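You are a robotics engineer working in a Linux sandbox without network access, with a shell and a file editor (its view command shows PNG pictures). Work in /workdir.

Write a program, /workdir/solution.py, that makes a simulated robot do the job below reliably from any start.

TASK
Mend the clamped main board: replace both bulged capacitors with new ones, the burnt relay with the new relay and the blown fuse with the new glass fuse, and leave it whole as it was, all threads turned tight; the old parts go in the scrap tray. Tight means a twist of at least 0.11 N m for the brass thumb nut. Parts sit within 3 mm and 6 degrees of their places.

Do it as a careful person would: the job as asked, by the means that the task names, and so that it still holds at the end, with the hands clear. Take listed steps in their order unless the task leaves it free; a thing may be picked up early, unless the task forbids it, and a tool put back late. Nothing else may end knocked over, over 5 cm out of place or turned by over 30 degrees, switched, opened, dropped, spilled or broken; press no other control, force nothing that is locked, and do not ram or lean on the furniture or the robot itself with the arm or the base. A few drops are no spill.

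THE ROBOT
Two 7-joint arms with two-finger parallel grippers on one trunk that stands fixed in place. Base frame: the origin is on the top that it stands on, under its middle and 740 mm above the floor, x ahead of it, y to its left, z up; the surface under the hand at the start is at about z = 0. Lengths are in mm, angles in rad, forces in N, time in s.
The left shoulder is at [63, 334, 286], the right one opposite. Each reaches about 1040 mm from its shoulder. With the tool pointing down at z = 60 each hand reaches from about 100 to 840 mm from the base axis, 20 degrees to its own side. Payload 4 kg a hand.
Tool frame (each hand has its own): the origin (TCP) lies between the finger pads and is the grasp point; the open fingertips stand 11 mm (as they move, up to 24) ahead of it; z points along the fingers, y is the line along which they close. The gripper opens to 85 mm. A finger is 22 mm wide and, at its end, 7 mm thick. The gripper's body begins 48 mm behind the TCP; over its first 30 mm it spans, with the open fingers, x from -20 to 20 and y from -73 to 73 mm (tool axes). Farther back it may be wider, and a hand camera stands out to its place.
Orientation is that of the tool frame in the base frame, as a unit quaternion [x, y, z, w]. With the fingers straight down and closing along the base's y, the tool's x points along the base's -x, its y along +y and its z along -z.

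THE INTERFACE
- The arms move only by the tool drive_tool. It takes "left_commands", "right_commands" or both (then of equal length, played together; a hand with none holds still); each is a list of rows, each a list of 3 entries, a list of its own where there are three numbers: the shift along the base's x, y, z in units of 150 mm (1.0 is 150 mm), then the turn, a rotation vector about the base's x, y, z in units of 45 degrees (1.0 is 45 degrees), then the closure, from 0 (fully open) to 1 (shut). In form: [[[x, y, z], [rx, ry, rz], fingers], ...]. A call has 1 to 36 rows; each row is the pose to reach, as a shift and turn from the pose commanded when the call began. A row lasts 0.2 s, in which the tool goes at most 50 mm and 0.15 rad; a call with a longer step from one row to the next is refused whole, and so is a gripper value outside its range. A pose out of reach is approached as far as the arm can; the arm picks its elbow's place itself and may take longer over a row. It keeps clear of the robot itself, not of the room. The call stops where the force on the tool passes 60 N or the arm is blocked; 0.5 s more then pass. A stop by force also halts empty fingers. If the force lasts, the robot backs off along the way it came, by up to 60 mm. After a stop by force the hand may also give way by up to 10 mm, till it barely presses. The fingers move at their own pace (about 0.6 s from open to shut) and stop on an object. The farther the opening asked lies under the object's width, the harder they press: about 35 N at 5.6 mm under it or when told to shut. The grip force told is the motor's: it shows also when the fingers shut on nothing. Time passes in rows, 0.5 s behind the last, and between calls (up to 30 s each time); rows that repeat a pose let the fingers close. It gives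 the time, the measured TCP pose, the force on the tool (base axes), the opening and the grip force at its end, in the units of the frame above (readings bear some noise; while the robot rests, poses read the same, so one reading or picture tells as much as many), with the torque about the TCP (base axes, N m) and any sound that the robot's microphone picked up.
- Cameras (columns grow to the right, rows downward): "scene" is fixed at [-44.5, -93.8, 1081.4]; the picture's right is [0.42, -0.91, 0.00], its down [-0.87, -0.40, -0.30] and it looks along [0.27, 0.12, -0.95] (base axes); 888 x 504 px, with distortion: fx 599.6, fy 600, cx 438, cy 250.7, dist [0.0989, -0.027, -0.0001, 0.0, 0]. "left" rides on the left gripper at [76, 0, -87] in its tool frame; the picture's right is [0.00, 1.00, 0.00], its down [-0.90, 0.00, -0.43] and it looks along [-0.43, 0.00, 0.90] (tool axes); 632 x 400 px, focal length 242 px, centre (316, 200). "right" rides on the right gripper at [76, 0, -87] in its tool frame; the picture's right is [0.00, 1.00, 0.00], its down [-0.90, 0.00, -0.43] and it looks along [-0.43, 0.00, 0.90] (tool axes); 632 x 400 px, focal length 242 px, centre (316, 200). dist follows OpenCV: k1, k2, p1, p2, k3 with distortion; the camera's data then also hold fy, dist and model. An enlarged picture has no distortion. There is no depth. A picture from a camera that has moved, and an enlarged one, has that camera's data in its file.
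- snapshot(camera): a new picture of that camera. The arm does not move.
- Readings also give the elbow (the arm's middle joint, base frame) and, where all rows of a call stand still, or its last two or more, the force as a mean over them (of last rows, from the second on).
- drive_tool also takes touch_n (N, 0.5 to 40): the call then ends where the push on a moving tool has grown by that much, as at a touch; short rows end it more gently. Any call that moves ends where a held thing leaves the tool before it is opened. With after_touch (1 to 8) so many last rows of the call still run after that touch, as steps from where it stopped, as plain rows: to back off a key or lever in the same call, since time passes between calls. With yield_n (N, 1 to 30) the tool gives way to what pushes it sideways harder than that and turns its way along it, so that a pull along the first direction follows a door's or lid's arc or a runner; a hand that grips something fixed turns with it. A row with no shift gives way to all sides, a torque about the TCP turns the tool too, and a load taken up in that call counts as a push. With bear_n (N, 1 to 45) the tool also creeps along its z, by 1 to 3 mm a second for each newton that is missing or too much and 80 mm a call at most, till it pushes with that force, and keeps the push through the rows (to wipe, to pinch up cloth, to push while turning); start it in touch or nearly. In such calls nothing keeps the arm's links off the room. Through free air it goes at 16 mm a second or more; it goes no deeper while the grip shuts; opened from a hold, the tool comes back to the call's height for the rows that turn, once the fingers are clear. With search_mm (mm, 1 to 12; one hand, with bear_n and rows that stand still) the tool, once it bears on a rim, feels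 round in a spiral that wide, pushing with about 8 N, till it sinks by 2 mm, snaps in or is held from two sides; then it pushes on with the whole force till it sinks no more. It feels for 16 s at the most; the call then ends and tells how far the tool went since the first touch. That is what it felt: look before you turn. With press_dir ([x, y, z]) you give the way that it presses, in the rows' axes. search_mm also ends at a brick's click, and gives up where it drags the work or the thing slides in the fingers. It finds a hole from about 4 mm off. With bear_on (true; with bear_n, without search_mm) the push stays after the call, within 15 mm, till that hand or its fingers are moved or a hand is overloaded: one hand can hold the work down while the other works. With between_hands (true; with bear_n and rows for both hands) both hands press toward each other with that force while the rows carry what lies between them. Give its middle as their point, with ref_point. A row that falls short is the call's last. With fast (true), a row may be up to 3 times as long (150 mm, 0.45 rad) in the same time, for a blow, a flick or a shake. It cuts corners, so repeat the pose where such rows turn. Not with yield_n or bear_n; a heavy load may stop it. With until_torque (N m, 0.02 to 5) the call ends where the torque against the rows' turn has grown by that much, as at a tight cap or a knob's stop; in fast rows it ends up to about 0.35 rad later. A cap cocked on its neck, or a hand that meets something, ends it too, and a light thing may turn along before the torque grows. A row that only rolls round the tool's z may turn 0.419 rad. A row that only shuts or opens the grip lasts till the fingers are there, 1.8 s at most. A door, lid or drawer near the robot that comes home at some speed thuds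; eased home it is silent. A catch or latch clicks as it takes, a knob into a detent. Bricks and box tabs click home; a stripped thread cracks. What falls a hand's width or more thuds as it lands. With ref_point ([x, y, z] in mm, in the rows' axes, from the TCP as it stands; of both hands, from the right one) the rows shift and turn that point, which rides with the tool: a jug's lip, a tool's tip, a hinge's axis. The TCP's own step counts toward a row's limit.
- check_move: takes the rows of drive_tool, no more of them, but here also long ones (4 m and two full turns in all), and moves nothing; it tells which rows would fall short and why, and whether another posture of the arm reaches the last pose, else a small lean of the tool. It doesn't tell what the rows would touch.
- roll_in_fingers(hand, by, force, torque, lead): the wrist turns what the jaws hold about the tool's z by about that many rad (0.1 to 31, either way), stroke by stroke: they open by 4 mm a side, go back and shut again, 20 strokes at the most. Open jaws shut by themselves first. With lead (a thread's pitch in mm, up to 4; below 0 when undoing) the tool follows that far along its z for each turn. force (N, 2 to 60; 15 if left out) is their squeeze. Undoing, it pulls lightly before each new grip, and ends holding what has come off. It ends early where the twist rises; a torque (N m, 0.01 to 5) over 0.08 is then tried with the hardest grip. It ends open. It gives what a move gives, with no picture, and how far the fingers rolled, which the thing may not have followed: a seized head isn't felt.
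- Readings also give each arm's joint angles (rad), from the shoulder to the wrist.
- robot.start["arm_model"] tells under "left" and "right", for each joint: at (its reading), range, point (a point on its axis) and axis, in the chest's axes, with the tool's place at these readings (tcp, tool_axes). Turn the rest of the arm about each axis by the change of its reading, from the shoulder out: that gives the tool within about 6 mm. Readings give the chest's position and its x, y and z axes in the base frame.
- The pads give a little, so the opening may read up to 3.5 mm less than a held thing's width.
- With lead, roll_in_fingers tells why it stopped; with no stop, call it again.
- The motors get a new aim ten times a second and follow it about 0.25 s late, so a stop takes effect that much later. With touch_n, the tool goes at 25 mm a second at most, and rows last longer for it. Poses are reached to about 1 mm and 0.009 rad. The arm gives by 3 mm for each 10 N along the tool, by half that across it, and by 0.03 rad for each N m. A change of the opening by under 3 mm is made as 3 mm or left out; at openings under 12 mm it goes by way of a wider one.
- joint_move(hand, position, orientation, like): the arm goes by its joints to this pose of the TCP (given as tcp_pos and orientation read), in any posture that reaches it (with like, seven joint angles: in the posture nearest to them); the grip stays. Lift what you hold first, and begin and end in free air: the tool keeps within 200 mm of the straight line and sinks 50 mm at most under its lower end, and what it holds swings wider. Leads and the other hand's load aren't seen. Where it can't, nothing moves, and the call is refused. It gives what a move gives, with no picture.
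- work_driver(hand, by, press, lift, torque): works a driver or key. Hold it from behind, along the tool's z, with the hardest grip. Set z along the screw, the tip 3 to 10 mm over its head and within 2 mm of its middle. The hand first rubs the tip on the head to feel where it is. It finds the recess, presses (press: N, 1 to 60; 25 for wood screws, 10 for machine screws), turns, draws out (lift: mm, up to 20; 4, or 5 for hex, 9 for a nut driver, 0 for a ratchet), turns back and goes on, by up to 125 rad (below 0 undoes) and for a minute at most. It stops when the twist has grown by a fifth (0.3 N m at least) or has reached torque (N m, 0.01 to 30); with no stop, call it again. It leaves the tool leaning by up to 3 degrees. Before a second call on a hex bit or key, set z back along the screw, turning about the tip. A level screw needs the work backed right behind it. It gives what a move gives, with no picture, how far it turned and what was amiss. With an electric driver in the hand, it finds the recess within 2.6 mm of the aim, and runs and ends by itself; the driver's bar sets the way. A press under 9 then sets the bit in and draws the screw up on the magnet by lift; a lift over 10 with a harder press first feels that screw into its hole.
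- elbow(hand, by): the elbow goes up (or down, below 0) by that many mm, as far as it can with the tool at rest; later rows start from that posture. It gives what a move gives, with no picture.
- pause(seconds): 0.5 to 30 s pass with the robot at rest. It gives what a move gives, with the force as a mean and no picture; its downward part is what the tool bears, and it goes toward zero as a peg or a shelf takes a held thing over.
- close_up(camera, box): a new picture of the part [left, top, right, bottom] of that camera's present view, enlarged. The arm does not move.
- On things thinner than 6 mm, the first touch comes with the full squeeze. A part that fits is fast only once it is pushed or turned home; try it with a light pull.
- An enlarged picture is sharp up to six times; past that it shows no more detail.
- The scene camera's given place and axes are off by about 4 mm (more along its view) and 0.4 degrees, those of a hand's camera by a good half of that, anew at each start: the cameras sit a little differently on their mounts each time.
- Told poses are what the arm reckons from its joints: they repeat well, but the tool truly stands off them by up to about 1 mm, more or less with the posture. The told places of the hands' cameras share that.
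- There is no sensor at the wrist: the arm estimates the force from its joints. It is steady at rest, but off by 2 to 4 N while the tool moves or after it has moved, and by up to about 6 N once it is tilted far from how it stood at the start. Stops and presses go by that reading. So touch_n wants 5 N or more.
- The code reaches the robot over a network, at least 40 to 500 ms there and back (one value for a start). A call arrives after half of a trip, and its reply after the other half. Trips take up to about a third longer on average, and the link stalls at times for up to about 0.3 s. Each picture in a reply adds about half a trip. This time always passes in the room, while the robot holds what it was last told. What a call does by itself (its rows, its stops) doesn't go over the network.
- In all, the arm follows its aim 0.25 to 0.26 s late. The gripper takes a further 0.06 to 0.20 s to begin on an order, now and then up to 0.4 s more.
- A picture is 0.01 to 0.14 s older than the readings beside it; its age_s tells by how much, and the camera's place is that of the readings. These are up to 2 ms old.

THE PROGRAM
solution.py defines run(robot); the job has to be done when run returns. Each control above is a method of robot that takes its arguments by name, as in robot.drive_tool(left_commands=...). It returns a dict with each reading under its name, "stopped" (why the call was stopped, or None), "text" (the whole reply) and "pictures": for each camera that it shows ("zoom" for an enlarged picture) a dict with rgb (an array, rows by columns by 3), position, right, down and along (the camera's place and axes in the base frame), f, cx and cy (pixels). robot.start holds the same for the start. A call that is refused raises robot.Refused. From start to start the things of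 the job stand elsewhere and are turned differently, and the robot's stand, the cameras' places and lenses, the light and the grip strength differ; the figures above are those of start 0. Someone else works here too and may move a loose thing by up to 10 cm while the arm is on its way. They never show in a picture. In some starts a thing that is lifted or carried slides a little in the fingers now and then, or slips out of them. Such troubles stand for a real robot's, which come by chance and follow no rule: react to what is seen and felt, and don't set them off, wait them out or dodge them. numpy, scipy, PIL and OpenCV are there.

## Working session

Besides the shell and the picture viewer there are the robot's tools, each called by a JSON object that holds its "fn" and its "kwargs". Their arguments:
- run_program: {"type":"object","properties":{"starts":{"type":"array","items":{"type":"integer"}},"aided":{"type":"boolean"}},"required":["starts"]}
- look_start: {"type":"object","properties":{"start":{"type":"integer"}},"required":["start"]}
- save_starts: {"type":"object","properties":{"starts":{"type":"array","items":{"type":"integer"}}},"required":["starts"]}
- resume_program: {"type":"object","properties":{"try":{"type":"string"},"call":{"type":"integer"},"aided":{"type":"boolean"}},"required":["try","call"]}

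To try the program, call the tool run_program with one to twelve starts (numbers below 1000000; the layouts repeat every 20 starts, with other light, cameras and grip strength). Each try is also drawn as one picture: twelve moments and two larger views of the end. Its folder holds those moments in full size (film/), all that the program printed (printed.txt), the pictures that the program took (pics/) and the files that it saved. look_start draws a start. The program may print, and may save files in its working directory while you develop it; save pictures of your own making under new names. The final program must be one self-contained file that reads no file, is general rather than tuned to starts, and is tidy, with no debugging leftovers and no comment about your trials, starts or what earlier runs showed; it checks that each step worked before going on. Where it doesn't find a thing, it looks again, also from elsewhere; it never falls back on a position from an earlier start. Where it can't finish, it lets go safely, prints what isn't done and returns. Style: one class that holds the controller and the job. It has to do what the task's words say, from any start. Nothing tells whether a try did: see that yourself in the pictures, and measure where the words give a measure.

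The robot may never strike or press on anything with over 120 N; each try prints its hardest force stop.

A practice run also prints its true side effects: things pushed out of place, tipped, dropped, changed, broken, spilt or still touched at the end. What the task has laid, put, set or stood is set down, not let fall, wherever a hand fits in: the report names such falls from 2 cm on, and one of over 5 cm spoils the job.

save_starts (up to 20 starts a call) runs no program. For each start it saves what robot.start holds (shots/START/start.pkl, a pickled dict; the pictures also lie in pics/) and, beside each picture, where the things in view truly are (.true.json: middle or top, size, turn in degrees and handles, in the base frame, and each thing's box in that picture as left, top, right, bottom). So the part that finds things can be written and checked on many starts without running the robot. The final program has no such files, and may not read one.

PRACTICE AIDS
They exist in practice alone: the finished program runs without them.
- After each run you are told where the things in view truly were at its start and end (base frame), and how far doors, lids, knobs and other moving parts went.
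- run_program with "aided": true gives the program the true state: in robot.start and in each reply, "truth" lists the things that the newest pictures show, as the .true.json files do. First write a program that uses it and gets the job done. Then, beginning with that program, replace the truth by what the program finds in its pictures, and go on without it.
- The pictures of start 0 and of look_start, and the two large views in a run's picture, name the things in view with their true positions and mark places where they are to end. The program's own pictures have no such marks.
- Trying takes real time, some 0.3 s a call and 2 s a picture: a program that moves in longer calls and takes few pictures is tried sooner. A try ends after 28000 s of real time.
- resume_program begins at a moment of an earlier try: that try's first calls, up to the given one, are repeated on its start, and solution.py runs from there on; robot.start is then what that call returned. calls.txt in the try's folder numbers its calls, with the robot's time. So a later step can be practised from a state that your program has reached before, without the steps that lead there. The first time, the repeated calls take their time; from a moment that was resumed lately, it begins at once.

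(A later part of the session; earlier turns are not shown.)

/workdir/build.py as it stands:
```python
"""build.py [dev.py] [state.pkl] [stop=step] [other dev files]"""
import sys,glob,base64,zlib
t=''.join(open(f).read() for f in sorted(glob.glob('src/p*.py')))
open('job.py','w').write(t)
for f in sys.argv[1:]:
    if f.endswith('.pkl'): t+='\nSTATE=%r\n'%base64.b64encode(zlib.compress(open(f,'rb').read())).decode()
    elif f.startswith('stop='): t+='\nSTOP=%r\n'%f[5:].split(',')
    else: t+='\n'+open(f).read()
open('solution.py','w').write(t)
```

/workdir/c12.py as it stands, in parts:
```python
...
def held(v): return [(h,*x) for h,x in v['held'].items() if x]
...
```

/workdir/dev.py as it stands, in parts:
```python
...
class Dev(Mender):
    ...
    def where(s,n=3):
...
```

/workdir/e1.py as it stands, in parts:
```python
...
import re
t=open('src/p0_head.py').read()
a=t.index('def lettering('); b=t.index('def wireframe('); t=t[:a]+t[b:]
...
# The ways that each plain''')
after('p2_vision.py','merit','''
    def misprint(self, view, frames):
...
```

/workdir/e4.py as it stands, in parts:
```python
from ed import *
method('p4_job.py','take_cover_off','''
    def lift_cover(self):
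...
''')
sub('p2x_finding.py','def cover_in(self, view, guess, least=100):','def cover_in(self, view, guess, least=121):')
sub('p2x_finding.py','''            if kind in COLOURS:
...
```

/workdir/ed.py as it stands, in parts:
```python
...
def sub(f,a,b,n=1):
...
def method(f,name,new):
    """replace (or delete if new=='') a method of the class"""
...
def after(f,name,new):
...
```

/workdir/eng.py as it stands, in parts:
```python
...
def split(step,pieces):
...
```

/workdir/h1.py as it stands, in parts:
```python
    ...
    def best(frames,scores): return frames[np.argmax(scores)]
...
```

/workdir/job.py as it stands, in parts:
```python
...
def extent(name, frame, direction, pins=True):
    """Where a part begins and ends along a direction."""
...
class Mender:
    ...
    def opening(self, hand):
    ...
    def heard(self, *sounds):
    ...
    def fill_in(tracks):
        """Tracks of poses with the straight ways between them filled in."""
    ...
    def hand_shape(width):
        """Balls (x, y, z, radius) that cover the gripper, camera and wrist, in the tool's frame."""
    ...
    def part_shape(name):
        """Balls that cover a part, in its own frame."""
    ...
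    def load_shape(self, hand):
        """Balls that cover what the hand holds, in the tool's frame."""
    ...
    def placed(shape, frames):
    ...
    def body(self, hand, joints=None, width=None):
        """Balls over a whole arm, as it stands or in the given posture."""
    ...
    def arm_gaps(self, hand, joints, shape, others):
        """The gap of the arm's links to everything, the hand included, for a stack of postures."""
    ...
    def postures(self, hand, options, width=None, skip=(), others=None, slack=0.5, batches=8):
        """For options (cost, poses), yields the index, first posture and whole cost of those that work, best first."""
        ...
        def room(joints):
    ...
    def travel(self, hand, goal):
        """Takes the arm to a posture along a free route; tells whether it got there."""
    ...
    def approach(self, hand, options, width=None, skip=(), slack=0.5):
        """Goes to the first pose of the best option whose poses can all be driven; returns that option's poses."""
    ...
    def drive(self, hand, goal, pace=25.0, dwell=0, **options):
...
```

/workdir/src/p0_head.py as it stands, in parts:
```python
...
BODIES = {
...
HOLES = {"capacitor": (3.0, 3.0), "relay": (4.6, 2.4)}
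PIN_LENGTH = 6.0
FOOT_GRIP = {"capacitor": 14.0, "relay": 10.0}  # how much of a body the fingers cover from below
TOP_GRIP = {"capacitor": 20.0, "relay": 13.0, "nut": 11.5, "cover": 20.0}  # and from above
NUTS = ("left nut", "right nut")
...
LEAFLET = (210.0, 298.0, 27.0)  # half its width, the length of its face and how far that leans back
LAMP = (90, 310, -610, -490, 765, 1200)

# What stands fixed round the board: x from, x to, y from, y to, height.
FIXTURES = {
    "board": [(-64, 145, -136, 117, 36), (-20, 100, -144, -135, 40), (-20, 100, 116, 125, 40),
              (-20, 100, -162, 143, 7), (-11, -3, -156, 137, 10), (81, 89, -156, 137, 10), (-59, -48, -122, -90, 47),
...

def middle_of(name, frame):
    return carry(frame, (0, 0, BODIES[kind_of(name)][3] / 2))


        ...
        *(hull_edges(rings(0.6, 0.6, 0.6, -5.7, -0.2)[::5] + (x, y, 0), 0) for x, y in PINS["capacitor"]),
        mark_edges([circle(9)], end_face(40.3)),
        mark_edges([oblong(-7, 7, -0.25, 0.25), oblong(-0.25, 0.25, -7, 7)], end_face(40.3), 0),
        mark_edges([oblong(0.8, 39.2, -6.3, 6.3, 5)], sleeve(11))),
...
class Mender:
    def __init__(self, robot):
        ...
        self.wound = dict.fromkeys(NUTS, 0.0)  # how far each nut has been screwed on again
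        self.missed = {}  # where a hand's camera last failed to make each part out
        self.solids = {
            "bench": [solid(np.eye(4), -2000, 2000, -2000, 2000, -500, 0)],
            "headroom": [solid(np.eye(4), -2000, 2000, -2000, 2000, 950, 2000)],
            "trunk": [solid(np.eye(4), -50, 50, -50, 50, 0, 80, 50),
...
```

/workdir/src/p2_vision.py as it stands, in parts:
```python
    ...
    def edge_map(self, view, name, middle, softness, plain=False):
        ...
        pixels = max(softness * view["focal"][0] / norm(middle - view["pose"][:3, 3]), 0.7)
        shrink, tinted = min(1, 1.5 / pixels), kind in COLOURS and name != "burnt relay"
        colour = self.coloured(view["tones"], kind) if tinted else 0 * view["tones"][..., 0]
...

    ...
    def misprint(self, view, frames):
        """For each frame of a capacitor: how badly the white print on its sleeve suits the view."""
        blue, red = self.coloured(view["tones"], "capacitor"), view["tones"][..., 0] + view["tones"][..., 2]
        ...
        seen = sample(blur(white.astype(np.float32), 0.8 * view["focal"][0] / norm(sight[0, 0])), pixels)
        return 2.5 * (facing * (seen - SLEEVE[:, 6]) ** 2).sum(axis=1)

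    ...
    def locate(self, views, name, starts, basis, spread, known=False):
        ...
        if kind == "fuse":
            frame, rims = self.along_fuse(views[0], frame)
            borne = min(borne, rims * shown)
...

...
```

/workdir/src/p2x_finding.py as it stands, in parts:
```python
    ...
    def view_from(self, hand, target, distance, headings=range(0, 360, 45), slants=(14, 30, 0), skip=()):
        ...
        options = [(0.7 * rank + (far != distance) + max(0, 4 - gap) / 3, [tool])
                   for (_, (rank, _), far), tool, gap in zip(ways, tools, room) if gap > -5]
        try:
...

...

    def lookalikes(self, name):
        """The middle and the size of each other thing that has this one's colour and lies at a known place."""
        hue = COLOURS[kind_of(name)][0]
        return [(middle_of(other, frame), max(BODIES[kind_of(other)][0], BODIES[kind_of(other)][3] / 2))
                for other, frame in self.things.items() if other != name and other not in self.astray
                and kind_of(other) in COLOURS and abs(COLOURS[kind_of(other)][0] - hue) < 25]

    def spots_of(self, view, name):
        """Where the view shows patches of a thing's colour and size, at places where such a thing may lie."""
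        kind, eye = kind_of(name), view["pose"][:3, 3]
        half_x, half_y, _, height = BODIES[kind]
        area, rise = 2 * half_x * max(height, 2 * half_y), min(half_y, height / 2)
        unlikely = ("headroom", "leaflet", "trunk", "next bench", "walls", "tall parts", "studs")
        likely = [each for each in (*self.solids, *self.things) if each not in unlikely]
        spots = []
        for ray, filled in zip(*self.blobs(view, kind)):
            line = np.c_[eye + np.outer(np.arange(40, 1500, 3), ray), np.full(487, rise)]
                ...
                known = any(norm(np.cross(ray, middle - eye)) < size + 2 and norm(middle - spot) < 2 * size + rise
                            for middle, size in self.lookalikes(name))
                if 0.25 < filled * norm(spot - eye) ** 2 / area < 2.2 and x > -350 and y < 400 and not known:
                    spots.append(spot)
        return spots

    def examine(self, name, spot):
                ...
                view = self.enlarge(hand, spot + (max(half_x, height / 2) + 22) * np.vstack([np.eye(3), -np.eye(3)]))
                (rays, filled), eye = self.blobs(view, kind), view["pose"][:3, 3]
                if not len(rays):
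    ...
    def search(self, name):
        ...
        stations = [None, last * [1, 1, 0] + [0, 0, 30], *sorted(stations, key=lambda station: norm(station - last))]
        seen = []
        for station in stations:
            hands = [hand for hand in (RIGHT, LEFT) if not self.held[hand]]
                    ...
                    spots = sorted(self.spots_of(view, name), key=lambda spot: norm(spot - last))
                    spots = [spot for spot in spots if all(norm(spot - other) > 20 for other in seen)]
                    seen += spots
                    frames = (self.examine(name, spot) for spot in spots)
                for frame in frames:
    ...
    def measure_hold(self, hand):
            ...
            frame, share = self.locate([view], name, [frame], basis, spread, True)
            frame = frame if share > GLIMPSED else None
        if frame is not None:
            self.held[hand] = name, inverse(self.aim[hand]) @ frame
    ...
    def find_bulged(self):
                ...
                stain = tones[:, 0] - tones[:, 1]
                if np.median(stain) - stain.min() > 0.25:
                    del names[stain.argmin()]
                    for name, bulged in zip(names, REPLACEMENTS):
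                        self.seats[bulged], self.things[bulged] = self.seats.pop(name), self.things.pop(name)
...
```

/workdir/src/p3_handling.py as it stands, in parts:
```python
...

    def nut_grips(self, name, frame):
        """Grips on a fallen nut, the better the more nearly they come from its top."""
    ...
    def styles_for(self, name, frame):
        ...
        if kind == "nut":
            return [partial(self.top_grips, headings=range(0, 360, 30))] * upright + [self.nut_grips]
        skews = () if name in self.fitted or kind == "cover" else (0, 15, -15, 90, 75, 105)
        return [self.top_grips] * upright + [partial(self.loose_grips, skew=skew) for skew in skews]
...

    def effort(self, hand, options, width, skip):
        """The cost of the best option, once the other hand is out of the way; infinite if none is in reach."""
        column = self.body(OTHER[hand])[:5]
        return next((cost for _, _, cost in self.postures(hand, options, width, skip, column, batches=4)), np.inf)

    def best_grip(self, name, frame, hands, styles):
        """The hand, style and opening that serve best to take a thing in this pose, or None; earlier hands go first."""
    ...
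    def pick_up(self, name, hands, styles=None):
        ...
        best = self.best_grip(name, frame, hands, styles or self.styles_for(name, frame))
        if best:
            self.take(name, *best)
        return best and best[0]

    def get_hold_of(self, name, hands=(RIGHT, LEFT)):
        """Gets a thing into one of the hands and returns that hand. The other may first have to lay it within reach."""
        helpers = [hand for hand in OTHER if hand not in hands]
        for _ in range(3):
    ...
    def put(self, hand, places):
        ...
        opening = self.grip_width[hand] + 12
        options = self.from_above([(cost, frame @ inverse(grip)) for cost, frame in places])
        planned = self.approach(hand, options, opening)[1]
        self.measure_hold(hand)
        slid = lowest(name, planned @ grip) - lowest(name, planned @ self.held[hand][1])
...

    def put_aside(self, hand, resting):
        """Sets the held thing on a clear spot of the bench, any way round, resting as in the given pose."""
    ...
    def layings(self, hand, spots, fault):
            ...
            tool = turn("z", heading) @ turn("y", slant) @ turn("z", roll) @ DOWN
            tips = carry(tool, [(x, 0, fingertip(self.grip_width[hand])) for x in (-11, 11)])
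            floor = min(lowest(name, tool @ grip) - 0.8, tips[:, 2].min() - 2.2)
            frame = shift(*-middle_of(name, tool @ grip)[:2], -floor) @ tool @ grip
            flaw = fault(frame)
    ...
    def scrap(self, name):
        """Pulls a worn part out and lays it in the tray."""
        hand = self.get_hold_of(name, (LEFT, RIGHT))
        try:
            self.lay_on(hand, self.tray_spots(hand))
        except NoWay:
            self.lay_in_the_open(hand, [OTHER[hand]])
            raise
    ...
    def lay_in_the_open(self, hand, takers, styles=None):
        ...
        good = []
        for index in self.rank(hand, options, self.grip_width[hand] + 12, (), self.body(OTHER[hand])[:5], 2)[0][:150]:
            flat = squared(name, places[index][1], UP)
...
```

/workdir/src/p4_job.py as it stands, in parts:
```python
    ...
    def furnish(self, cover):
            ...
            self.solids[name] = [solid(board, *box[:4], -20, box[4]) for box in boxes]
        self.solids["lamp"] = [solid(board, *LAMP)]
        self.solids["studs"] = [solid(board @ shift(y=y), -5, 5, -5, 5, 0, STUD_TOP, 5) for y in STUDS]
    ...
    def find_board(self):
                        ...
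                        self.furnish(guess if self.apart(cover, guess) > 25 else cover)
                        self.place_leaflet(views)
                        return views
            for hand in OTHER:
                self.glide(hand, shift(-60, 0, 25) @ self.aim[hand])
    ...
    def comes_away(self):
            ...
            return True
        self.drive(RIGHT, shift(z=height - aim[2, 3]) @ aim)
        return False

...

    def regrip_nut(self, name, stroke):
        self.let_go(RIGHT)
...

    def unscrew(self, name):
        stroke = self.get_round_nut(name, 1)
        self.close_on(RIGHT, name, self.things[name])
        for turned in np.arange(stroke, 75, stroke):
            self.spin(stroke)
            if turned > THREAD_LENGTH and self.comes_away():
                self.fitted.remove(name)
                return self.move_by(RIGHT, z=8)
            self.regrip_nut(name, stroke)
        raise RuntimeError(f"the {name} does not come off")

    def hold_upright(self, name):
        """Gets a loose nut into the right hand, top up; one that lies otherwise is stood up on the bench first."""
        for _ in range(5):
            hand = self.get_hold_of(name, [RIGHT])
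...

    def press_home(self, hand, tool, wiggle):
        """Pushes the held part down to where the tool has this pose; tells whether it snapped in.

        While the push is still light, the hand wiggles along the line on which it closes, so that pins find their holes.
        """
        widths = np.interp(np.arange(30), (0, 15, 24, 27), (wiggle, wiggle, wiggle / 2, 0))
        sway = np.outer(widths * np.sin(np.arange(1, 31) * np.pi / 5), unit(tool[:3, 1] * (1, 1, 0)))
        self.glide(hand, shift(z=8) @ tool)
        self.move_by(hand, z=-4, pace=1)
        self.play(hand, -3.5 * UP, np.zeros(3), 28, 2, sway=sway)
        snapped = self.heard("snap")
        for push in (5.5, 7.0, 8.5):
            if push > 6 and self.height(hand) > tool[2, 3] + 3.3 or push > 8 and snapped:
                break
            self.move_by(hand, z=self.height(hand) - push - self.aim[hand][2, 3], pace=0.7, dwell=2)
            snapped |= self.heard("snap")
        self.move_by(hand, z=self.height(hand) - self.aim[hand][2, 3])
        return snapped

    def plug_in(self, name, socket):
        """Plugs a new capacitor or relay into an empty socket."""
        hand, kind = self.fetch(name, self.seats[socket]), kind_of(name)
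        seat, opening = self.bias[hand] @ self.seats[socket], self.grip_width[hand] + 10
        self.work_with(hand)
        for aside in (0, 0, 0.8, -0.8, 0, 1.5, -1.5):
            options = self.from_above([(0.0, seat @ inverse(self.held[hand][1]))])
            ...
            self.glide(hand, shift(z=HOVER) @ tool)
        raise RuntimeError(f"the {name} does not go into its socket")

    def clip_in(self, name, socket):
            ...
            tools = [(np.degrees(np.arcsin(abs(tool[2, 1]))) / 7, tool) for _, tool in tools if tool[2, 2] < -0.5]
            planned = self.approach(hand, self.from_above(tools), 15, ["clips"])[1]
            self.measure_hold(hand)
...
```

View /workdir/v/a.png

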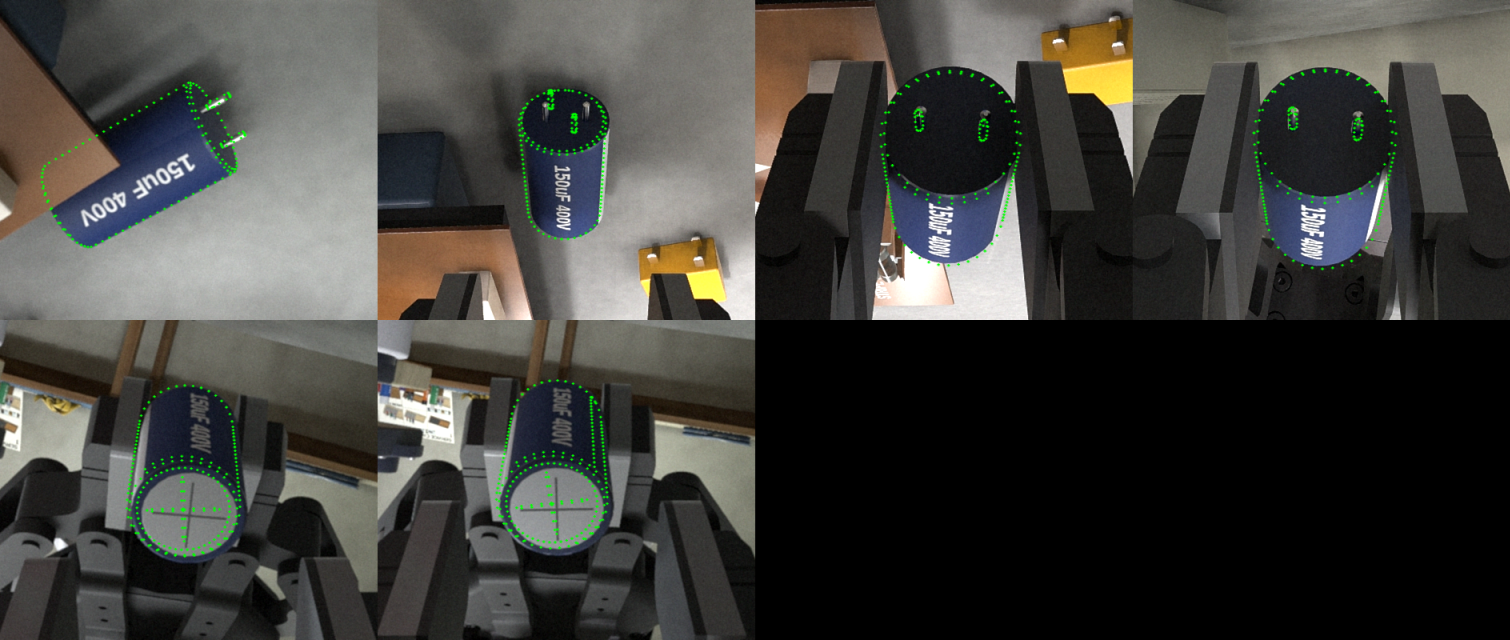

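```bash
cd /workdir; cp -r src src_old8; export OMP_NUM_THREADS=1
PYTHONPATH=. python3 - <<'E'
from ed import *
after('p2_vision.py','along_fuse','''
    def by_disc(self, view, frame):
        """A new capacitor's pose as seen from its top: by the bright disc, the outline of its foot and the cross.

        The rating is printed a little nearer to the side opposite the stripe, which tells which way round it is.
        """
        rgb, eye = blur(view["rgb"].astype(np.float32), 0.8), view["pose"][:3, 3]

        def change(frames, points, others):
            first, second = (sample(rgb, self.project(view, carry(frames, each))) for each in (points, others))
            return first - second

        def clearest(frames, contrasts):
            return frames[np.argmax((contrasts / np.sqrt(np.abs(contrasts) + 10)).mean(axis=1))]

        def ring(radius, z, angles):
            return np.c_[radius * np.cos(angles), radius * np.sin(angles), z + 0 * angles]

        def cross(aside):
            arm = lattice(np.arange(2, 6.6, 0.5), [aside], DISC[1])[:, 0]
            return np.vstack([carry(turn("z", heading), arm) for heading in range(0, 360, 90)])

        shifts = np.array(list(product(np.linspace(-1.5, 1.5, 11), np.linspace(-3, 3, 21), np.linspace(-8, 8, 9))))
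        tilts = np.radians(list(product(np.linspace(-10, 10, 41), np.linspace(-2, 2, 9))))
        for span in (1, 0.5, 0.15, 0.05):
            band, (x, y, _) = max(0.1, 0.3 * span), carry(inverse(frame), eye)
            ray = unit(carry(frame, DISC[1] * UP) - eye)
            side = unit(np.cross(ray, frame[:3, 2]))
            steps = span * shifts @ [side, np.cross(ray, side), ray * (1 if span > 0.2 else 2)]
            frames = twist(np.c_[steps, 0 * steps]) @ frame
            rims = (ring(DISC[0] + out, DISC[1], np.arange(48) * np.pi / 24) for out in (-band, band))
            frame = clearest(frames, change(frames, *rims)[..., 0])
            steps, top = span * tilts @ [side, np.cross(frame[:3, 2], side)], shift(*carry(frame, DISC[1] * UP))
            frames = top @ twist(np.c_[0 * steps, steps]) @ inverse(top) @ frame
            rims = (ring(10.7 + out, 0.3 - out, np.arctan2(y, x) + np.linspace(-1.15, 1.15, 25)) for out in (-band, band))
            frame = clearest(frames, norm(change(frames, *rims)))
        frames = frame @ np.array([turn("z", roll) for roll in np.arange(-35, 35.1, 0.5)])
        frame = clearest(frames, np.minimum(*(change(frames, cross(aside), cross(0))[..., 0] for aside in (0.6, -0.6))))
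        arcs = np.sign(carry(inverse(frame), eye)[1]) * np.linspace(-0.8, 0.8, 9)
        strips = [patches(sleeve(11), np.arange(5, 35, 0.3), arcs + np.sign(arcs[-1]) * arc, np.hypot)[:, :3]
                  for arc in (19.4, 15.2)]
        right, wrong = (np.abs(change(frame[None], strip, strip + 0.8 * UP)).mean() for strip in strips)
        self.dbg = right, wrong
        return frame @ turn("z", 180 * (wrong > 1.5 * right + 2))
''')
sub('p0_head.py','PIN_LENGTH = 6.0\n','PIN_LENGTH = 6.0\nDISC = (9.0, 40.3)  # radius and height of the metal top of a capacitor\n')
sub('p0_head.py','mark_edges([circle(9)], end_face(40.3))','mark_edges([circle(DISC[0])], end_face(DISC[1]))')
sub('p0_head.py','end_face(40.3), 0)','end_face(DISC[1]), 0)')
E
python3 build.py; cat > i5.py <<'E'
from st import *
import sys
for R in sorted(sum([glob.glob('runs/%s_*'%r) for r in sys.argv[1:]],[])):
    try: m=state(R[5:])
    except Exception: continue
    o=[]; fs=sorted(glob.glob(R+'/v*.pkl')); n=0
    for a,b in zip(fs,fs[1:]):
        if 'measure_hold' in a and 'new_cap' in a and n<9:
            v=load(a,m); w=pickle.load(open(b,'rb')); h=v['camera']
            if not w['held'][h] or 'new cap' not in w['held'][h][0]: continue
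            F=v['tool'][h]@w['held'][h][1]; c=unit(v['pose'][:3,3]-carry(F,(0,0,40)))@F[:3,2]
            if c<.35: continue
            n+=1; G=m.by_disc(v,F); d=difference(F,G)
            o.append('%s:%.0f/%.0f r%.0f'%(os.path.basename(a)[1:4],*m.dbg,np.degrees(d[1]@F[:3,2])))
    print(R[-3:],*o)
E
python3 i5.py 016 017 018
```

```text
300 100:28/1 r2 101:36/1 r1 103:38/0 r3 105:35/1 r3 107:37/1 r1 109:37/0 r2 111:35/1 r2 113:36/1 r2 115:37/1 r1
301 062:49/1 r-0 063:50/2 r2 065:46/3 r3 067:65/1 r1 069:66/1 r-0 071:54/1 r1 073:50/2 r3 075:53/1 r2 077:39/12 r3
302
303 060:30/1 r1 061:39/1 r1
304 056:51/2 r0 057:56/1 r-1 059:54/2 r1 061:54/2 r-0 063:57/2 r0 065:52/2 r2 067:56/2 r1 069:57/1 r-0 071:53/2 r0
305
306 072:44/1 r0 073:48/1 r1 075:44/1 r1 077:47/1 r-0 079:46/1 r-1 081:45/1 r0 083:45/1 r1 085:45/1 r0 087:47/1 r2
307 086:20/1 r2 087:36/1 r1 089:37/1 r0 091:36/1 r1 093:39/1 r1 104:29/1 r1 105:30/1 r0 107:32/1 r0 109:30/1 r1
308 050:33/2 r-0 058:24/1 r-1 066:25/1 r-1 074:23/1 r-1 082:29/1 r-0 090:26/1 r-1 098:26/1 r-1 106:23/1 r-1 114:26/1 r0
309 073:33/1 r-0 074:41/1 r0 076:36/1 r1 078:37/1 r2 080:37/1 r-0 082:35/1 r2 084:34/1 r1 086:40/1 r0 088:38/1 r1
310 061:43/1 r-0 062:53/1 r0 064:42/1 r-0 066:44/1 r-0 068:47/1 r-1 070:38/1 r0 072:41/1 r0 074:46/1 r0 076:45/1 r1
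311 050:26/1 r-0
408 049:18/2 r-3 061:35/1 r3 062:41/1 r0 081:26/1 r-1 082:40/1 r1 084:33/1 r-1
409 055:52/0 r-0 056:49/0 r1 058:45/0 r0 069:40/1 r0 070:45/1 r-0
410
411 050:24/2 r1
412 052:22/1 r-1 053:34/1 r1 055:34/1 r-2 057:32/1 r-1 059:34/1 r0 061:29/1 r-1 063:28/1 r-0 065:25/1 r1 067:20/1 r6
413 065:25/1 r0 066:33/1 r-0 068:32/1 r-1 079:20/1 r-0 080:33/1 r-0
414
415 053:46/0 r-2 054:51/1 r0 056:53/1 r2 058:53/0 r-1 060:56/0 r-1 062:45/1 r-0 064:39/1 r1 066:47/0 r-2 068:45/0 r1
416 049:46/2 r-1 061:31/1 r1 062:42/1 r-1 064:40/1 r1 066:39/1 r-0 068:38/1 r-1 079:59/1 r-0 080:28/1 r0
417 053:19/1 r3 054:26/1 r3 056:25/1 r-5 058:23/1 r-0 060:25/1 r-0
418 076:24/2 r-2 088:52/1 r1 089:53/1 r0 091:40/2 r1 102:1/16 r-176 103:1/38 r-173 105:1/33 r-170 107:1/33 r-174 109:1/29 r-170
419 053:21/0 r1 054:28/0 r1 078:44/1 r1 079:39/1 r-0
```

```bash
cd /workdir; export OMP_NUM_THREADS=1; PYTHONPATH=. python3 - <<'E'
from ed import *
# --- vision
sub('p2_vision.py','''        arcs = np.sign(carry(inverse(frame), eye)[1]) * np.linspace(-0.8, 0.8, 9)
        strips = [patches(sleeve(11), np.arange(5, 35, 0.3), arcs + np.sign(arcs[-1]) * arc, np.hypot)[:, :3]
                  for arc in (19.4, 15.2)]
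        right, wrong = (np.abs(change(frame[None], strip, strip + 0.8 * UP)).mean() for strip in strips)
        self.dbg = right, wrong
''','''        side = np.sign(carry(inverse(frame), eye)[1])
        strips = (np.vstack([ring(11, z, side * np.radians(angle + np.arange(-4, 5))) for z in np.arange(5, 35, 0.3)])
                  for angle in (79, 101))
        right, wrong = (np.abs(change(frame[None], strip, strip + 0.8 * UP)).mean() for strip in strips)
''')
sub('p2_vision.py','''        """For each frame of a capacitor: how badly the white print on its sleeve suits the view."""''',
'''        """For each frame of a capacitor: how badly the white print on its sleeve suits the view, glare allowed for."""''')
sub('p2_vision.py','''        return 2.5 * (facing * (seen - SLEEVE[:, 6]) ** 2).sum(axis=1)''',
'''        return (facing * np.where(seen > SLEEVE[:, 6], 0.8, 2.5) * (seen - SLEEVE[:, 6]) ** 2).sum(axis=1)''')
sub('p2_vision.py','''        shrink, tinted = min(1, 1.5 / pixels), kind in COLOURS and name != "burnt relay"''','''        shrink, tinted = min(1, 1.5 / pixels), has_colour(name)''')
sub('p0_head.py','''def middle_of(name, frame):''','''def has_colour(name):
    return kind_of(name) in COLOURS and name != "burnt relay"


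def middle_of(name, frame):''')
sub('p0_head.py','''LAMP = (90, 310, -610, -490, 765, 1200)
''','''LAMP = (90, 310, -610, -490, 765, 1200)
PLATE = (-64, 145, -136, 117, 27, 36)  # the board itself stands out over its clamp
''')
sub('p0_head.py','''    "board": [(-64, 145, -136, 117, 36), (-20,''','''    "board": [(-20, 100, -136, 117, 36), (-20,''')
sub('p4_job.py','''        self.solids["lamp"] =''','''        self.solids["board"].append(solid(board, *PLATE))
        self.solids["lamp"] =''')
sub('p0_head.py','''        self.missed = {}  #''','''        self.first_views = []  # of the bench before any small part was moved
        self.missed = {}  #''')
# --- finding
sub('p2x_finding.py','if gap > -5]','if gap > -2]')
method('p2x_finding.py','blobs','''
    def standing_out(self, view, name):
        """How far, from 0 to 1, each pixel has a thing's colour or, if it has none, differs from what is round it."""
        if has_colour(name):
            return self.coloured(view["tones"], kind_of(name))
        shrink = min(1, view["pose"][2, 3] / view["focal"][0] / 2.4)
        small = cv2.resize(view["rgb"], None, fx=shrink, fy=shrink, interpolation=cv2.INTER_AREA)
        ground = cv2.resize(cv2.medianBlur(small, 25), view["rgb"].shape[1::-1])
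        change = self.tones_of(view["rgb"]) - self.tones_of(ground)
        return np.clip(-change[..., 2] / 1.1 if name in REPLACEMENTS else norm(change) / 0.4, 0, 1)

    def blobs(self, view, name):
        """The rays toward patches that look like a thing, and the solid angles that these fill."""
        mask = (blur(self.standing_out(view, name), 1) > 0.45).astype(np.uint8)
        size = 1 + 2 * int(view["focal"][0] / 150)
        _, _, stats, centres = cv2.connectedComponentsWithStats(
            cv2.morphologyEx(mask, cv2.MORPH_CLOSE, np.ones((size, size))))
        large = np.flatnonzero(stats[1:, cv2.CC_STAT_AREA] >= 10) + 1
        rays = self.rays(view, centres[large])
        return rays, stats[large, cv2.CC_STAT_AREA] / view["focal"].prod() * (rays @ view["pose"][:3, 2]) ** 3
''')
method('p2x_finding.py','lookalikes','''
    def lookalikes(self, name):
        """The middle and the size of each other thing that might be taken for this one and lies at a known place."""
        def alike(other):
            if has_colour(name):
                return kind_of(other) in COLOURS and abs(COLOURS[kind_of(other)][0] - COLOURS[kind_of(name)][0]) < 25
            return BODIES[kind_of(other)][0] < 20

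        return [(middle_of(other, frame), max(BODIES[kind_of(other)][0], BODIES[kind_of(other)][3] / 2))
                for other, frame in self.things.items() if other != name and other not in self.astray and alike(other)]

    def in_tray(self, point):
        return "tray" in self.things and (np.abs(carry(inverse(self.things["tray"]), point)) < (72, 57, 30)).all()
''')
sub('p2x_finding.py','''"""Where the view shows patches of a thing's colour and size, at places where such a thing may lie."""''','''"""Where the view shows patches of a thing's look and size, at places where such a thing may lie."""''')
sub('p2x_finding.py','zip(*self.blobs(view, kind))','zip(*self.blobs(view, name))')
sub('p2x_finding.py','''                            for middle, size in self.lookalikes(name))
''','''                            for middle, size in self.lookalikes(name))
                known |= kind == "capacitor" and name not in REPLACEMENTS and self.in_tray(spot)
''')
sub('p2x_finding.py','self.blobs(view, kind), view["pose"][:3, 3]','self.blobs(view, name), view["pose"][:3, 3]')
sub('p2x_finding.py','''        seen = []
        for station in stations:''','''        marks = [] if has_colour(name) or name == "cover" else self.first_views
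        marks = [spot for view in marks for spot in self.spots_of(view, name) if norm((spot - last)[:2]) > 30]
        seen = []
        for station in stations:''')
sub('p2x_finding.py','''                    spots = [spot for spot in spots if all(norm(spot - other) > 20 for other in seen)]
''','''                    spots = [spot for spot in spots if all(norm(spot - other) > 20 for other in seen)
                             and all(norm(spot - mark) > 9 for mark in marks)][:5]
''')
sub('p2x_finding.py','''            frame = frame if share > GLIMPSED else None
''','''            if kind_of(name) == "capacitor" and name not in REPLACEMENTS and (
                    unit(view["pose"][:3, 3] - carry(frame, DISC[1] * UP)) @ frame[:3, 2] > 0.55):
                frame = self.by_disc(view, frame)
            frame = frame if share > GLIMPSED else None
''')
sub('p2x_finding.py','''                if np.median(stain) - stain.min() > 0.25:
''','''                if np.median(stain) - stain.min() > 0.25:
                    self.first_views += [self.look(RIGHT), self.look("scene")]
''')
sub('p4_job.py','''        self.place_leaflet(views)
        self.search("tray")''','''        self.place_leaflet(views)
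        self.first_views = views
        self.search("tray")''')
# --- handling
method('p3_handling.py','nut_grips','''
    def nut_grips(self, name, frame, skew):
        """Grips on a fallen nut, the better the more nearly they come from its top."""
        return [(cost + np.degrees(np.arccos(np.clip(-tool[:3, 2] @ frame[:3, 2], -1, 1))) / 8, tool)
                for cost, tool in self.loose_grips(name, frame, skew)]
''')
sub('p3_handling.py','''            return [partial(self.top_grips, headings=range(0, 360, 30))] * upright + [self.nut_grips]
''','''            loose = [partial(self.nut_grips, skew=skew) for skew in (0, 20, -20, 90)]
            return [partial(self.top_grips, headings=range(0, 360, 30))] * upright + loose
''')
method('p3_handling.py','rest','''
    def resting_postures(self, hand, others=None):
        """The postures, up and outward, in which an arm has room to wait."""
        if np.abs(self.joints(hand)[1:6] - RESTING).max() < 0.1:
            return [self.joints(hand)]
        shape = np.vstack([self.hand_shape(self.opening(hand)), self.load_shape(hand)])
        joints = np.array([[-outward, *RESTING, np.clip(self.joints(hand)[6], -2, 2)]
                           for outward in (0.45, 0.25, 0.1, -0.05, -0.2)])
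        gaps, tools = self.arm_gaps(hand, joints, shape, others)
        return joints[np.minimum(gaps, self.gaps(self.placed(shape, tools), others=others).min(axis=1)) > 4]

    def waiting_body(self, hand):
        """Balls over an arm as it will stand while the other works."""
        return self.body(hand, next(iter(self.resting_postures(hand)), None))

    def rest(self, hand):
        if not any(self.travel(hand, joints) for joints in self.resting_postures(hand, self.body(OTHER[hand]))):
            raise RuntimeError(f"the {hand} arm has no free way up")
''')
method('p3_handling.py','effort','''
    def effort(self, hand, options, width, skip):
        """The cost of the best option, once the other hand is out of the way; infinite if none is in reach."""
        found = self.postures(hand, options, width, skip, self.waiting_body(OTHER[hand]), batches=4)
        return next((cost for _, _, cost in found), np.inf)
''')
sub('p3_handling.py','''        if best:
            self.take(name, *best)
        return best and best[0]
''','''        if best:
            try:
                self.take(name, *best)
            except NoWay:
                return self.pick_up(name, [hand for hand in hands if hand != best[0]], styles)
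        return best and best[0]
''')
sub('p3_handling.py','''        options = self.from_above([(cost, frame @ inverse(grip)) for cost, frame in places])
        planned = self.approach(hand, options, opening)[1]''','''        options = self.from_above([(cost, frame @ inverse(grip)) for cost, frame in places])
        self.work_with(hand)
        planned = self.approach(hand, options, opening)[1]''')
method('p3_handling.py','put_aside','''
    def headroom(self, hand, tool):
        """How far a hand that holds something may sink from this pose before its fingertips come near the bench."""
        return carry(tool, [(x, 0, fingertip(self.grip_width[hand])) for x in (-11, 11)])[:, 2].min() - 2.2

    def put_aside(self, hand, resting):
        """Sets the held thing on a clear spot of the bench, any way round, resting as in the given pose."""
        name, grip = self.held[hand]
        places = self.clear_places(name, resting, self.tool(hand)[:3, 3], (0, 45, -45, 90, -90, 180))[:200]
        self.put(hand, [(cost, shift(z=max(0, -self.headroom(hand, frame @ inverse(grip)))) @ frame)
                        for cost, frame in places])
'''.replace('headroom','leeway'))
sub('p3_handling.py','''            tips = carry(tool, [(x, 0, fingertip(self.grip_width[hand])) for x in (-11, 11)])
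            floor = min(lowest(name, tool @ grip) - 0.8, tips[:, 2].min() - 2.2)
''','''            floor = min(lowest(name, tool @ grip) - 0.8, self.leeway(hand, tool))
''')
sub('p3_handling.py','''        """Pulls a worn part out and lays it in the tray."""
''','''        """Pulls a worn part out and lays it in the tray."""
        if name in self.astray:
            self.search(name)
            if self.in_tray(middle_of(name, self.things[name])):
                return
''')
sub('p3_handling.py','(), self.body(OTHER[hand])[:5], 2)[0][:150]','(), self.waiting_body(OTHER[hand]), 2)[0][:150]')
# --- job
sub('p4_job.py','''        self.drive(RIGHT, shift(z=height - aim[2, 3]) @ aim)
''','''        self.drive(RIGHT, shift(z=max(0, height - aim[2, 3] - 1.5)) @ aim)
''')
method('p4_job.py','regrip_nut','')
method('p4_job.py','unscrew','''
    def unscrew(self, name):
        stroke, start = self.get_round_nut(name, 1), self.things[name]
        for turned in np.arange(stroke, 75, stroke):
            self.close_on(RIGHT, name, shift(z=(turned - stroke) * THREAD_PITCH / (2 * np.pi)) @ start)
            self.spin(stroke)
            if turned > THREAD_LENGTH and self.comes_away():
                self.fitted.remove(name)
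                return self.move_by(RIGHT, z=8)
            self.let_go(RIGHT)
            self.set_fingers(RIGHT, 28)
            self.spin(-stroke, follow=False)
        raise RuntimeError(f"the {name} does not come off")
''')
method('p4_job.py','press_home','''
    def press_home(self, hand, tool, wiggle):
        """Pushes the held part down to where the tool has this pose; tells whether it snapped in.

        While the push is still light, the hand wiggles along the line on which it closes, so that pins find their holes.
        """
        def aim_past_touch(depth, **options):
            self.move_by(hand, z=self.height(hand) - depth - self.aim[hand][2, 3], **options)

        widths = np.interp(np.arange(30), (0, 15, 24, 27), (wiggle, wiggle, wiggle / 2, 0))
        sway = np.outer(widths * np.sin(np.arange(1, 31) * np.pi / 5), unit(tool[:3, 1] * (1, 1, 0)))
        self.glide(hand, shift(z=10) @ tool)
        self.move_by(hand, z=-7.5, pace=1, dwell=1)
        aim_past_touch(-0.5)
        self.play(hand, -3.5 * UP, np.zeros(3), 28, 2, sway=sway)
        snapped = self.heard("snap")
        for push in (5.5, 7.0, 8.5, 8.5, 8.5):
            height = self.height(hand)
            aim_past_touch(push, pace=0.7, dwell=2)
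            snapped |= self.heard("snap")
            if push > 6 and snapped or push > 8 and self.height(hand) > height - 0.7:
                break
        aim_past_touch(0)
        return snapped
''')
sub('p4_job.py','''        raise RuntimeError(f"the {name} does not go into its socket")''','''        self.set_down(hand)
        self.astray.add(name)
        raise RuntimeError(f"the {name} does not go into its socket")''')
sub('p4_job.py','for aside in (0, 0, 0.8, -0.8, 0, 1.5, -1.5):','for aside in (0, 0, 0.8, -0.8, 0, 1.4, -1.4):')
sub('p4_job.py','''self.from_above(tools), 15, ["clips"])[1]''','''self.from_above(tools), 15, ["clips"], slack=-1.5)[1]''')
E
python3 build.py; cat > i6.py <<'E'
from st import *
t=time.time()
m=state('018_start414',319); m.solids['board']=[solid(m.board,*b[:4],-20,b[4]) for b in FIXTURES['board']]+[solid(m.board,*PLATE)]
n='right nut'; F=m.things[n]; print(middle_of(n,F)); b=m.best_grip(n,F,[RIGHT,LEFT],m.styles_for(n,F)); print(b,time.time()-t)
m=state('018_start410'); print(m.held)
m=state('018_start411'); print(m.held,{k:middle_of(k,F) for k,F in m.things.items() if 'new' in k})
n='first new capacitor'; F=m.things[n]
for h in OTHER: print(h,m.best_grip(n,F,[h],[m.foot_grips]),m.best_grip(n,F,[h],m.styles_for(n,F)))
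E
python3 i6.py
```

```text
[222.58 -39.02   9.24]
None 1.2263007164001465
{'left': None, 'right': None}
{'left': None, 'right': None} {'new fuse': array([ 192.55, -182.71,   31.  ]), 'second new capacitor': array([ 135.02, -247.97,   10.97]), 'new relay': array([104.85,   8.98,   7.24]), 'first new capacitor': array([ 199.46, -345.15,   10.98])}
left None ('left', functools.partial(<bound method Mender.loose_grips of <job.Mender object at 0x7f15c842e710>>, skew=0), np.float64(34.0))
right None ('right', functools.partial(<bound method Mender.loose_grips of <job.Mender object at 0x7f15c842e710>>, skew=90), np.float64(58.012012259876826))
```

```bash
cd /workdir; export OMP_NUM_THREADS=1; cat > i6.py <<'E'
from st import *
m=state('018_start414',319); m.solids['board']=[solid(m.board,*b[:4],-20,b[4]) for b in FIXTURES['board']]+[solid(m.board,*PLATE)]
n='right nut'; F=m.things[n]; print(m.board[:3,3],middle_of(n,F))
for skew in (0,20,-20,90):
    G=m.nut_grips(n,F,skew); O=m.ways_in(n,G); w=np.ptp(extent(n,F,unit(G[0][1][:3,1]*(1,1,0))))+6
    tr=m.fill_in(np.array([p for _,p in O])); room=m.gaps(m.placed(m.hand_shape(w),tr),[n]).min(axis=(1,2)); k=np.argsort(-room)[:4]
    print('skew',skew,len(O),'w',w,'room',room[k],(room>.5).sum())
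    for h in OTHER: why(m,h,[O[i] for i in k[:2]],w,[n],m.waiting_body(OTHER[h]))
    print([ (O[i][1][1][:3,2].round(2),O[i][1][1][:3,3].round()) for i in k[:2]])
E
python3 i6.py
```

```text
[290.4   28.85   0.  ] [222.58 -39.02   9.24]
skew 0 82 w 24.400000000000006 room [-0.73 -0.73 -3.74 -4.39] 0
left x[0.7 0.3 0.6] span 460-477 hand {'bench': (2.4, 0), 'board': (-0.7, 10), 'other': 40.0} ik 104 ok 30 gap 40 ease 0.16
left x[-0.7 -0.3 -0.6] span 460-477 hand {'bench': (2.4, 4), 'board': (-0.7, 44), 'other': 40.0} ik 119 ok 37 gap 40 ease 0.16
right x[0.7 0.3 0.6] span 209-215 hand {'bench': (2.4, 0), 'board': (-0.7, 10), 'other': 40.0} ik 0
right x[-0.7 -0.3 -0.6] span 209-215 hand {'bench': (2.4, 4), 'board': (-0.7, 44), 'other': 40.0} ik 0
[(array([ 0.59,  0.26, -0.77]), array([209., -45.,  27.])), (array([ 0.59,  0.26, -0.77]), array([209., -45.,  27.]))]
skew 20 82 w 28.078624735777396 room [-6.45 -6.78 -6.78 -6.8 ] 0
left x[0.4 0.4 0.8] span 562-591 hand {'bench': (2.4, 0), 'board': (-6.5, 12), 'other': -33.7} ik 108 ok 4 gap 22 ease 0.40
left x[0.7 0.7 0. ] span 467-485 hand {'bench': (3.2, 1), 'board': (-6.8, 15), 'cover': (-0.8, 33), 'other': 40.0} ik 108 ok 77 gap 40 ease 0.40
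right x[0.4 0.4 0.8] span 116-145 hand {'bench': (2.4, 0), 'board': (-6.5, 12), 'other': 40.0} ik 0
right x[0.7 0.7 0. ] span 321-332 hand {'bench': (3.2, 1), 'board': (-6.8, 15), 'cover': (-0.8, 33), 'other': 40.0} ik 107 ok 65 gap 40 ease 0.16
[(array([ 0.59,  0.56, -0.57]), array([215., -47.,  25.])), (array([-0.12,  0.13, -0.98]), array([219., -47.,  29.]))]
skew -20 82 w 28.07862473577741 room [-0.44 -0.44 -0.62 -0.62] 0
left x[1.  0.1 0. ] span 355-358 hand {'bench': (3.2, 39), 'board': (-0.4, 10), 'other': 40.0} ik 97 ok 57 gap 40 ease 0.23
left x[-1.  -0.1  0. ] span 355-358 hand {'bench': (3.2, 1), 'board': (-0.4, 44), 'other': 40.0} ik 106 ok 74 gap 40 ease 0.18
right x[1.  0.1 0. ] span 387-405 hand {'bench': (3.2, 39), 'board': (-0.4, 10), 'other': 40.0} ik 113 ok 65 gap 40 ease 0.34
right x[-1.  -0.1  0. ] span 387-405 hand {'bench': (3.2, 1), 'board': (-0.4, 44), 'other': 40.0} ik 116 ok 60 gap 40 ease 0.35
[(array([ 0.01, -0.17, -0.98]), array([214., -36.,  29.])), (array([ 0.01, -0.17, -0.98]), array([214., -36.,  29.]))]
skew 90 106 w 20.02011139726244 room [-6.78 -6.78 -6.88 -6.88] 0
left x[-0.4  0.9 -0.3] span 288-296 hand {'bench': (2.4, 4), 'board': (-6.8, 16), 'cover': (-5.9, 31), 'other': 40.0} ik 102 ok 63 gap 40 ease 0.31
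left x[ 0.4 -0.9  0.3] span 288-296 hand {'bench': (2.4, 0), 'board': (-6.8, 58), 'cover': (-5.9, 72), 'other': 40.0} ik 83 ok 44 gap 40 ease 0.15
right x[-0.4  0.9 -0.3] span 418-440 hand {'bench': (2.4, 4), 'board': (-6.8, 16), 'cover': (-5.9, 31), 'other': 40.0} ik 134 ok 68 gap 40 ease 0.41
right x[ 0.4 -0.9  0.3] span 418-440 hand {'bench': (2.4, 0), 'board': (-6.8, 58), 'cover': (-5.9, 72), 'other': 40.0} ik 138 ok 75 gap 40 ease 0.40
[(array([ 0.14, -0.31, -0.94]), array([219., -32.,  28.])), (array([ 0.14, -0.31, -0.94]), array([219., -32.,  28.]))]
```

```bash
cd /workdir; export OMP_NUM_THREADS=1; cat > i7.py <<'E'
from st import *
import sys
rng=np.random.default_rng(int(sys.argv[1])); res={}; t=time.time()
for run in sys.argv[2:]:
    fs=sorted(int(f.split('_')[-1][:-4]) for f in glob.glob(f'runs/018_start{run}/state_*.pkl'))
    m=state('018_start'+run,fs[5]); m.solids['board']=[solid(m.board,*b[:4],-20,b[4]) for b in FIXTURES['board']]+[solid(m.board,*PLATE)]
    for k in range(60):
        n=['right nut','first new capacitor','new relay','new fuse'][k%4]; kind=kind_of(n); keep=m.things.pop(n); fit=n in m.fitted; m.fitted.discard(n)
        while True:
            R=m.resting_poses(kind); F=turn('z',rng.uniform(0,360))@R[rng.integers(len(R))]
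            if kind=='capacitor' and abs(F[2,2])>.5 and rng.random()<.9: continue
            p=carry(m.board,(rng.uniform(-100,100),rng.uniform(-230,190),0)); F=shift(*p)@F
            x,y,_=carry(inverse(m.board),p); on=-60<x<30 and -130<y<112 and rng.random()<.7
            F=shift(z=-lowest(n,F,False)+36*on)@F
            B=m.placed(m.part_shape(n),F)*[1,1,1,.8]
            g=m.gaps(B,['bench']).min()
            if g>-.5 and (on or g<25) and (on or x<-50 or not -136<y<117): break
        m.things[n]=F
        b=m.best_grip(n,F,[RIGHT,LEFT],m.styles_for(n,F))
        res.setdefault((kind,on),[]).append(b is not None)
        if b is None: print(run,kind,'on'*on,round(x),round(y),'axis',F[:3,2].round(1),'gap %.0f'%g,flush=True)
        m.things[n]=keep
        if fit: m.fitted.add(n)
print({k:f'{sum(v)}/{len(v)}' for k,v in sorted(res.items())},time.time()-t)
E
python3 i7.py 1 409 419 > o1.txt & python3 i7.py 2 413 415 > o2.txt; wait; cat o1.txt o2.txt
```

```text
Traceback (most recent call last):
  File "/workdir/i7.py", line 21, in <module>
    if b is None: print(run,kind,'on'*on,round(x),round(y),'axis',F[:3,2].round(1),'gap %.0f'%g,flush=True)
                                 ~~~~^~~
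TypeError: can't multiply sequence by non-int of type 'numpy.bool'
Traceback (most recent call last):
  File "/workdir/i7.py", line 21, in <module>
    if b is None: print(run,kind,'on'*on,round(x),round(y),'axis',F[:3,2].round(1),'gap %.0f'%g,flush=True)
                                 ~~~~^~~
TypeError: can't multiply sequence by non-int of type 'numpy.bool'
```

```bash
cd /workdir; export OMP_NUM_THREADS=1; sed -i "s/on=-60<x<30 and -130<y<112 and rng.random()<.7/on=bool(-60<x<30 and -130<y<112 and rng.random()<.7)/" i7.py; python3 i7.py 1 409 419 > o1.txt & python3 i7.py 2 413 415 > o2.txt; wait; cat o1.txt o2.txt
```

```text
409 fuse  -77 32 axis [ 0.9 -0.4  0. ] gap 9
409 fuse  -85 -25 axis [-1.  -0.3  0. ] gap 8
409 nut  -41 126 axis [0.5 0.9 0. ] gap 10
409 fuse  52 -219 axis [-1.  -0.2  0. ] gap 9
409 relay  -62 -4 axis [0. 0. 1.] gap 1
409 fuse  69 164 axis [ 0.7 -0.7  0. ] gap 9
409 fuse  -77 -34 axis [ 0.5 -0.9  0. ] gap 8
409 fuse  15 176 axis [-0.3  1.   0. ] gap 18
409 fuse  89 174 axis [-0.6  0.8  0. ] gap 1
409 fuse  -21 -172 axis [ 1.  -0.1  0. ] gap 7
409 fuse  78 150 axis [-1.  -0.3  0. ] gap 1
409 fuse on -36 61 axis [0.5 0.8 0. ] gap -0
409 fuse  84 163 axis [ 0.2 -1.   0. ] gap 4
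409 capacitor  -78 -47 axis [-0.9  0.5  0. ] gap 5
419 fuse on 24 86 axis [ 0.7 -0.8  0. ] gap -0
419 fuse  87 170 axis [-0.7  0.7  0. ] gap 7
419 fuse  -73 109 axis [0.8 0.5 0. ] gap 21
419 relay  -61 -76 axis [0. 0. 1.] gap 1
419 fuse  -80 -110 axis [-1.   0.3  0. ] gap 6
419 fuse on -29 -55 axis [ 0.5 -0.9  0. ] gap -0
419 fuse on -18 101 axis [-1.   0.3  0. ] gap -0
419 nut  -70 88 axis [0.3 1.  0. ] gap 9
419 fuse  -79 128 axis [ 0.9 -0.4  0. ] gap 22
419 fuse  -70 2 axis [ 0.8 -0.6  0. ] gap 3
419 fuse  -86 38 axis [-0.3  1.   0. ] gap 24
419 fuse on -9 -126 axis [-0.9 -0.5  0. ] gap -0
419 fuse  -73 83 axis [0.5 0.9 0. ] gap 21
{('capacitor', False): '25/26', ('capacitor', True): '4/4', ('fuse', False): '4/21', ('fuse', True): '4/9', ('nut', False): '21/23', ('nut', True): '7/7', ('relay', False): '24/26', ('relay', True): '4/4'} 111.87762331962585
413 fuse  82 174 axis [0.7 0.7 0. ] gap 2
413 fuse on 12 70 axis [ 0.9 -0.5  0. ] gap -0
413 fuse on 18 33 axis [-0.8  0.7  0. ] gap -0
413 nut  -69 -66 axis [-0.6  0.8  0. ] gap 9
413 fuse  -28 -193 axis [0.7 0.7 0. ] gap 19
413 nut on 25 -23 axis [-0.8  0.6  0. ] gap 0
413 fuse  -64 80 axis [-0.8  0.6  0. ] gap 21
413 nut  -63 98 axis [ 1.  -0.2  0. ] gap 9
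413 fuse  -59 0 axis [-0. -1.  0.] gap 0
413 fuse  -81 -149 axis [-0.5 -0.9  0. ] gap 11
413 fuse  -69 -170 axis [ 1.  -0.3  0. ] gap 2
415 fuse on -31 -22 axis [ 0.4 -0.9  0. ] gap -0
415 nut  -63 -42 axis [1.  0.1 0. ] gap 9
415 fuse on -1 100 axis [0.9 0.4 0. ] gap -0
415 fuse  69 -169 axis [1.  0.1 0. ] gap 2
415 fuse  -83 -125 axis [-0.6  0.8  0. ] gap 17
415 relay  -60 29 axis [0. 0. 1.] gap 1
415 fuse  -58 -131 axis [-1.   0.2  0. ] gap 6
415 capacitor  -73 -121 axis [0.3 0.9 0. ] gap 1
415 fuse  -68 -148 axis [ 0.8 -0.6  0. ] gap 23
415 nut  -78 -113 axis [0.5 0.9 0. ] gap 10
415 fuse  36 173 axis [-0.1 -1.   0. ] gap 14
415 fuse on -28 -38 axis [-0.1 -1.   0. ] gap -0
415 fuse  51 179 axis [0.9 0.5 0. ] gap 1
415 fuse on -14 -83 axis [ 0.1 -1.   0. ] gap -0
415 nut  -36 132 axis [-0.9  0.4  0. ] gap 8
415 fuse  -51 148 axis [1.  0.1 0. ] gap 16
415 fuse  -77 88 axis [-0.1  1.   0. ] gap 24
{('capacitor', False): '24/25', ('capacitor', True): '5/5', ('fuse', False): '5/19', ('fuse', True): '5/11', ('nut', False): '17/22', ('nut', True): '7/8', ('relay', False): '24/25', ('relay', True): '5/5'} 122.2968122959137
```

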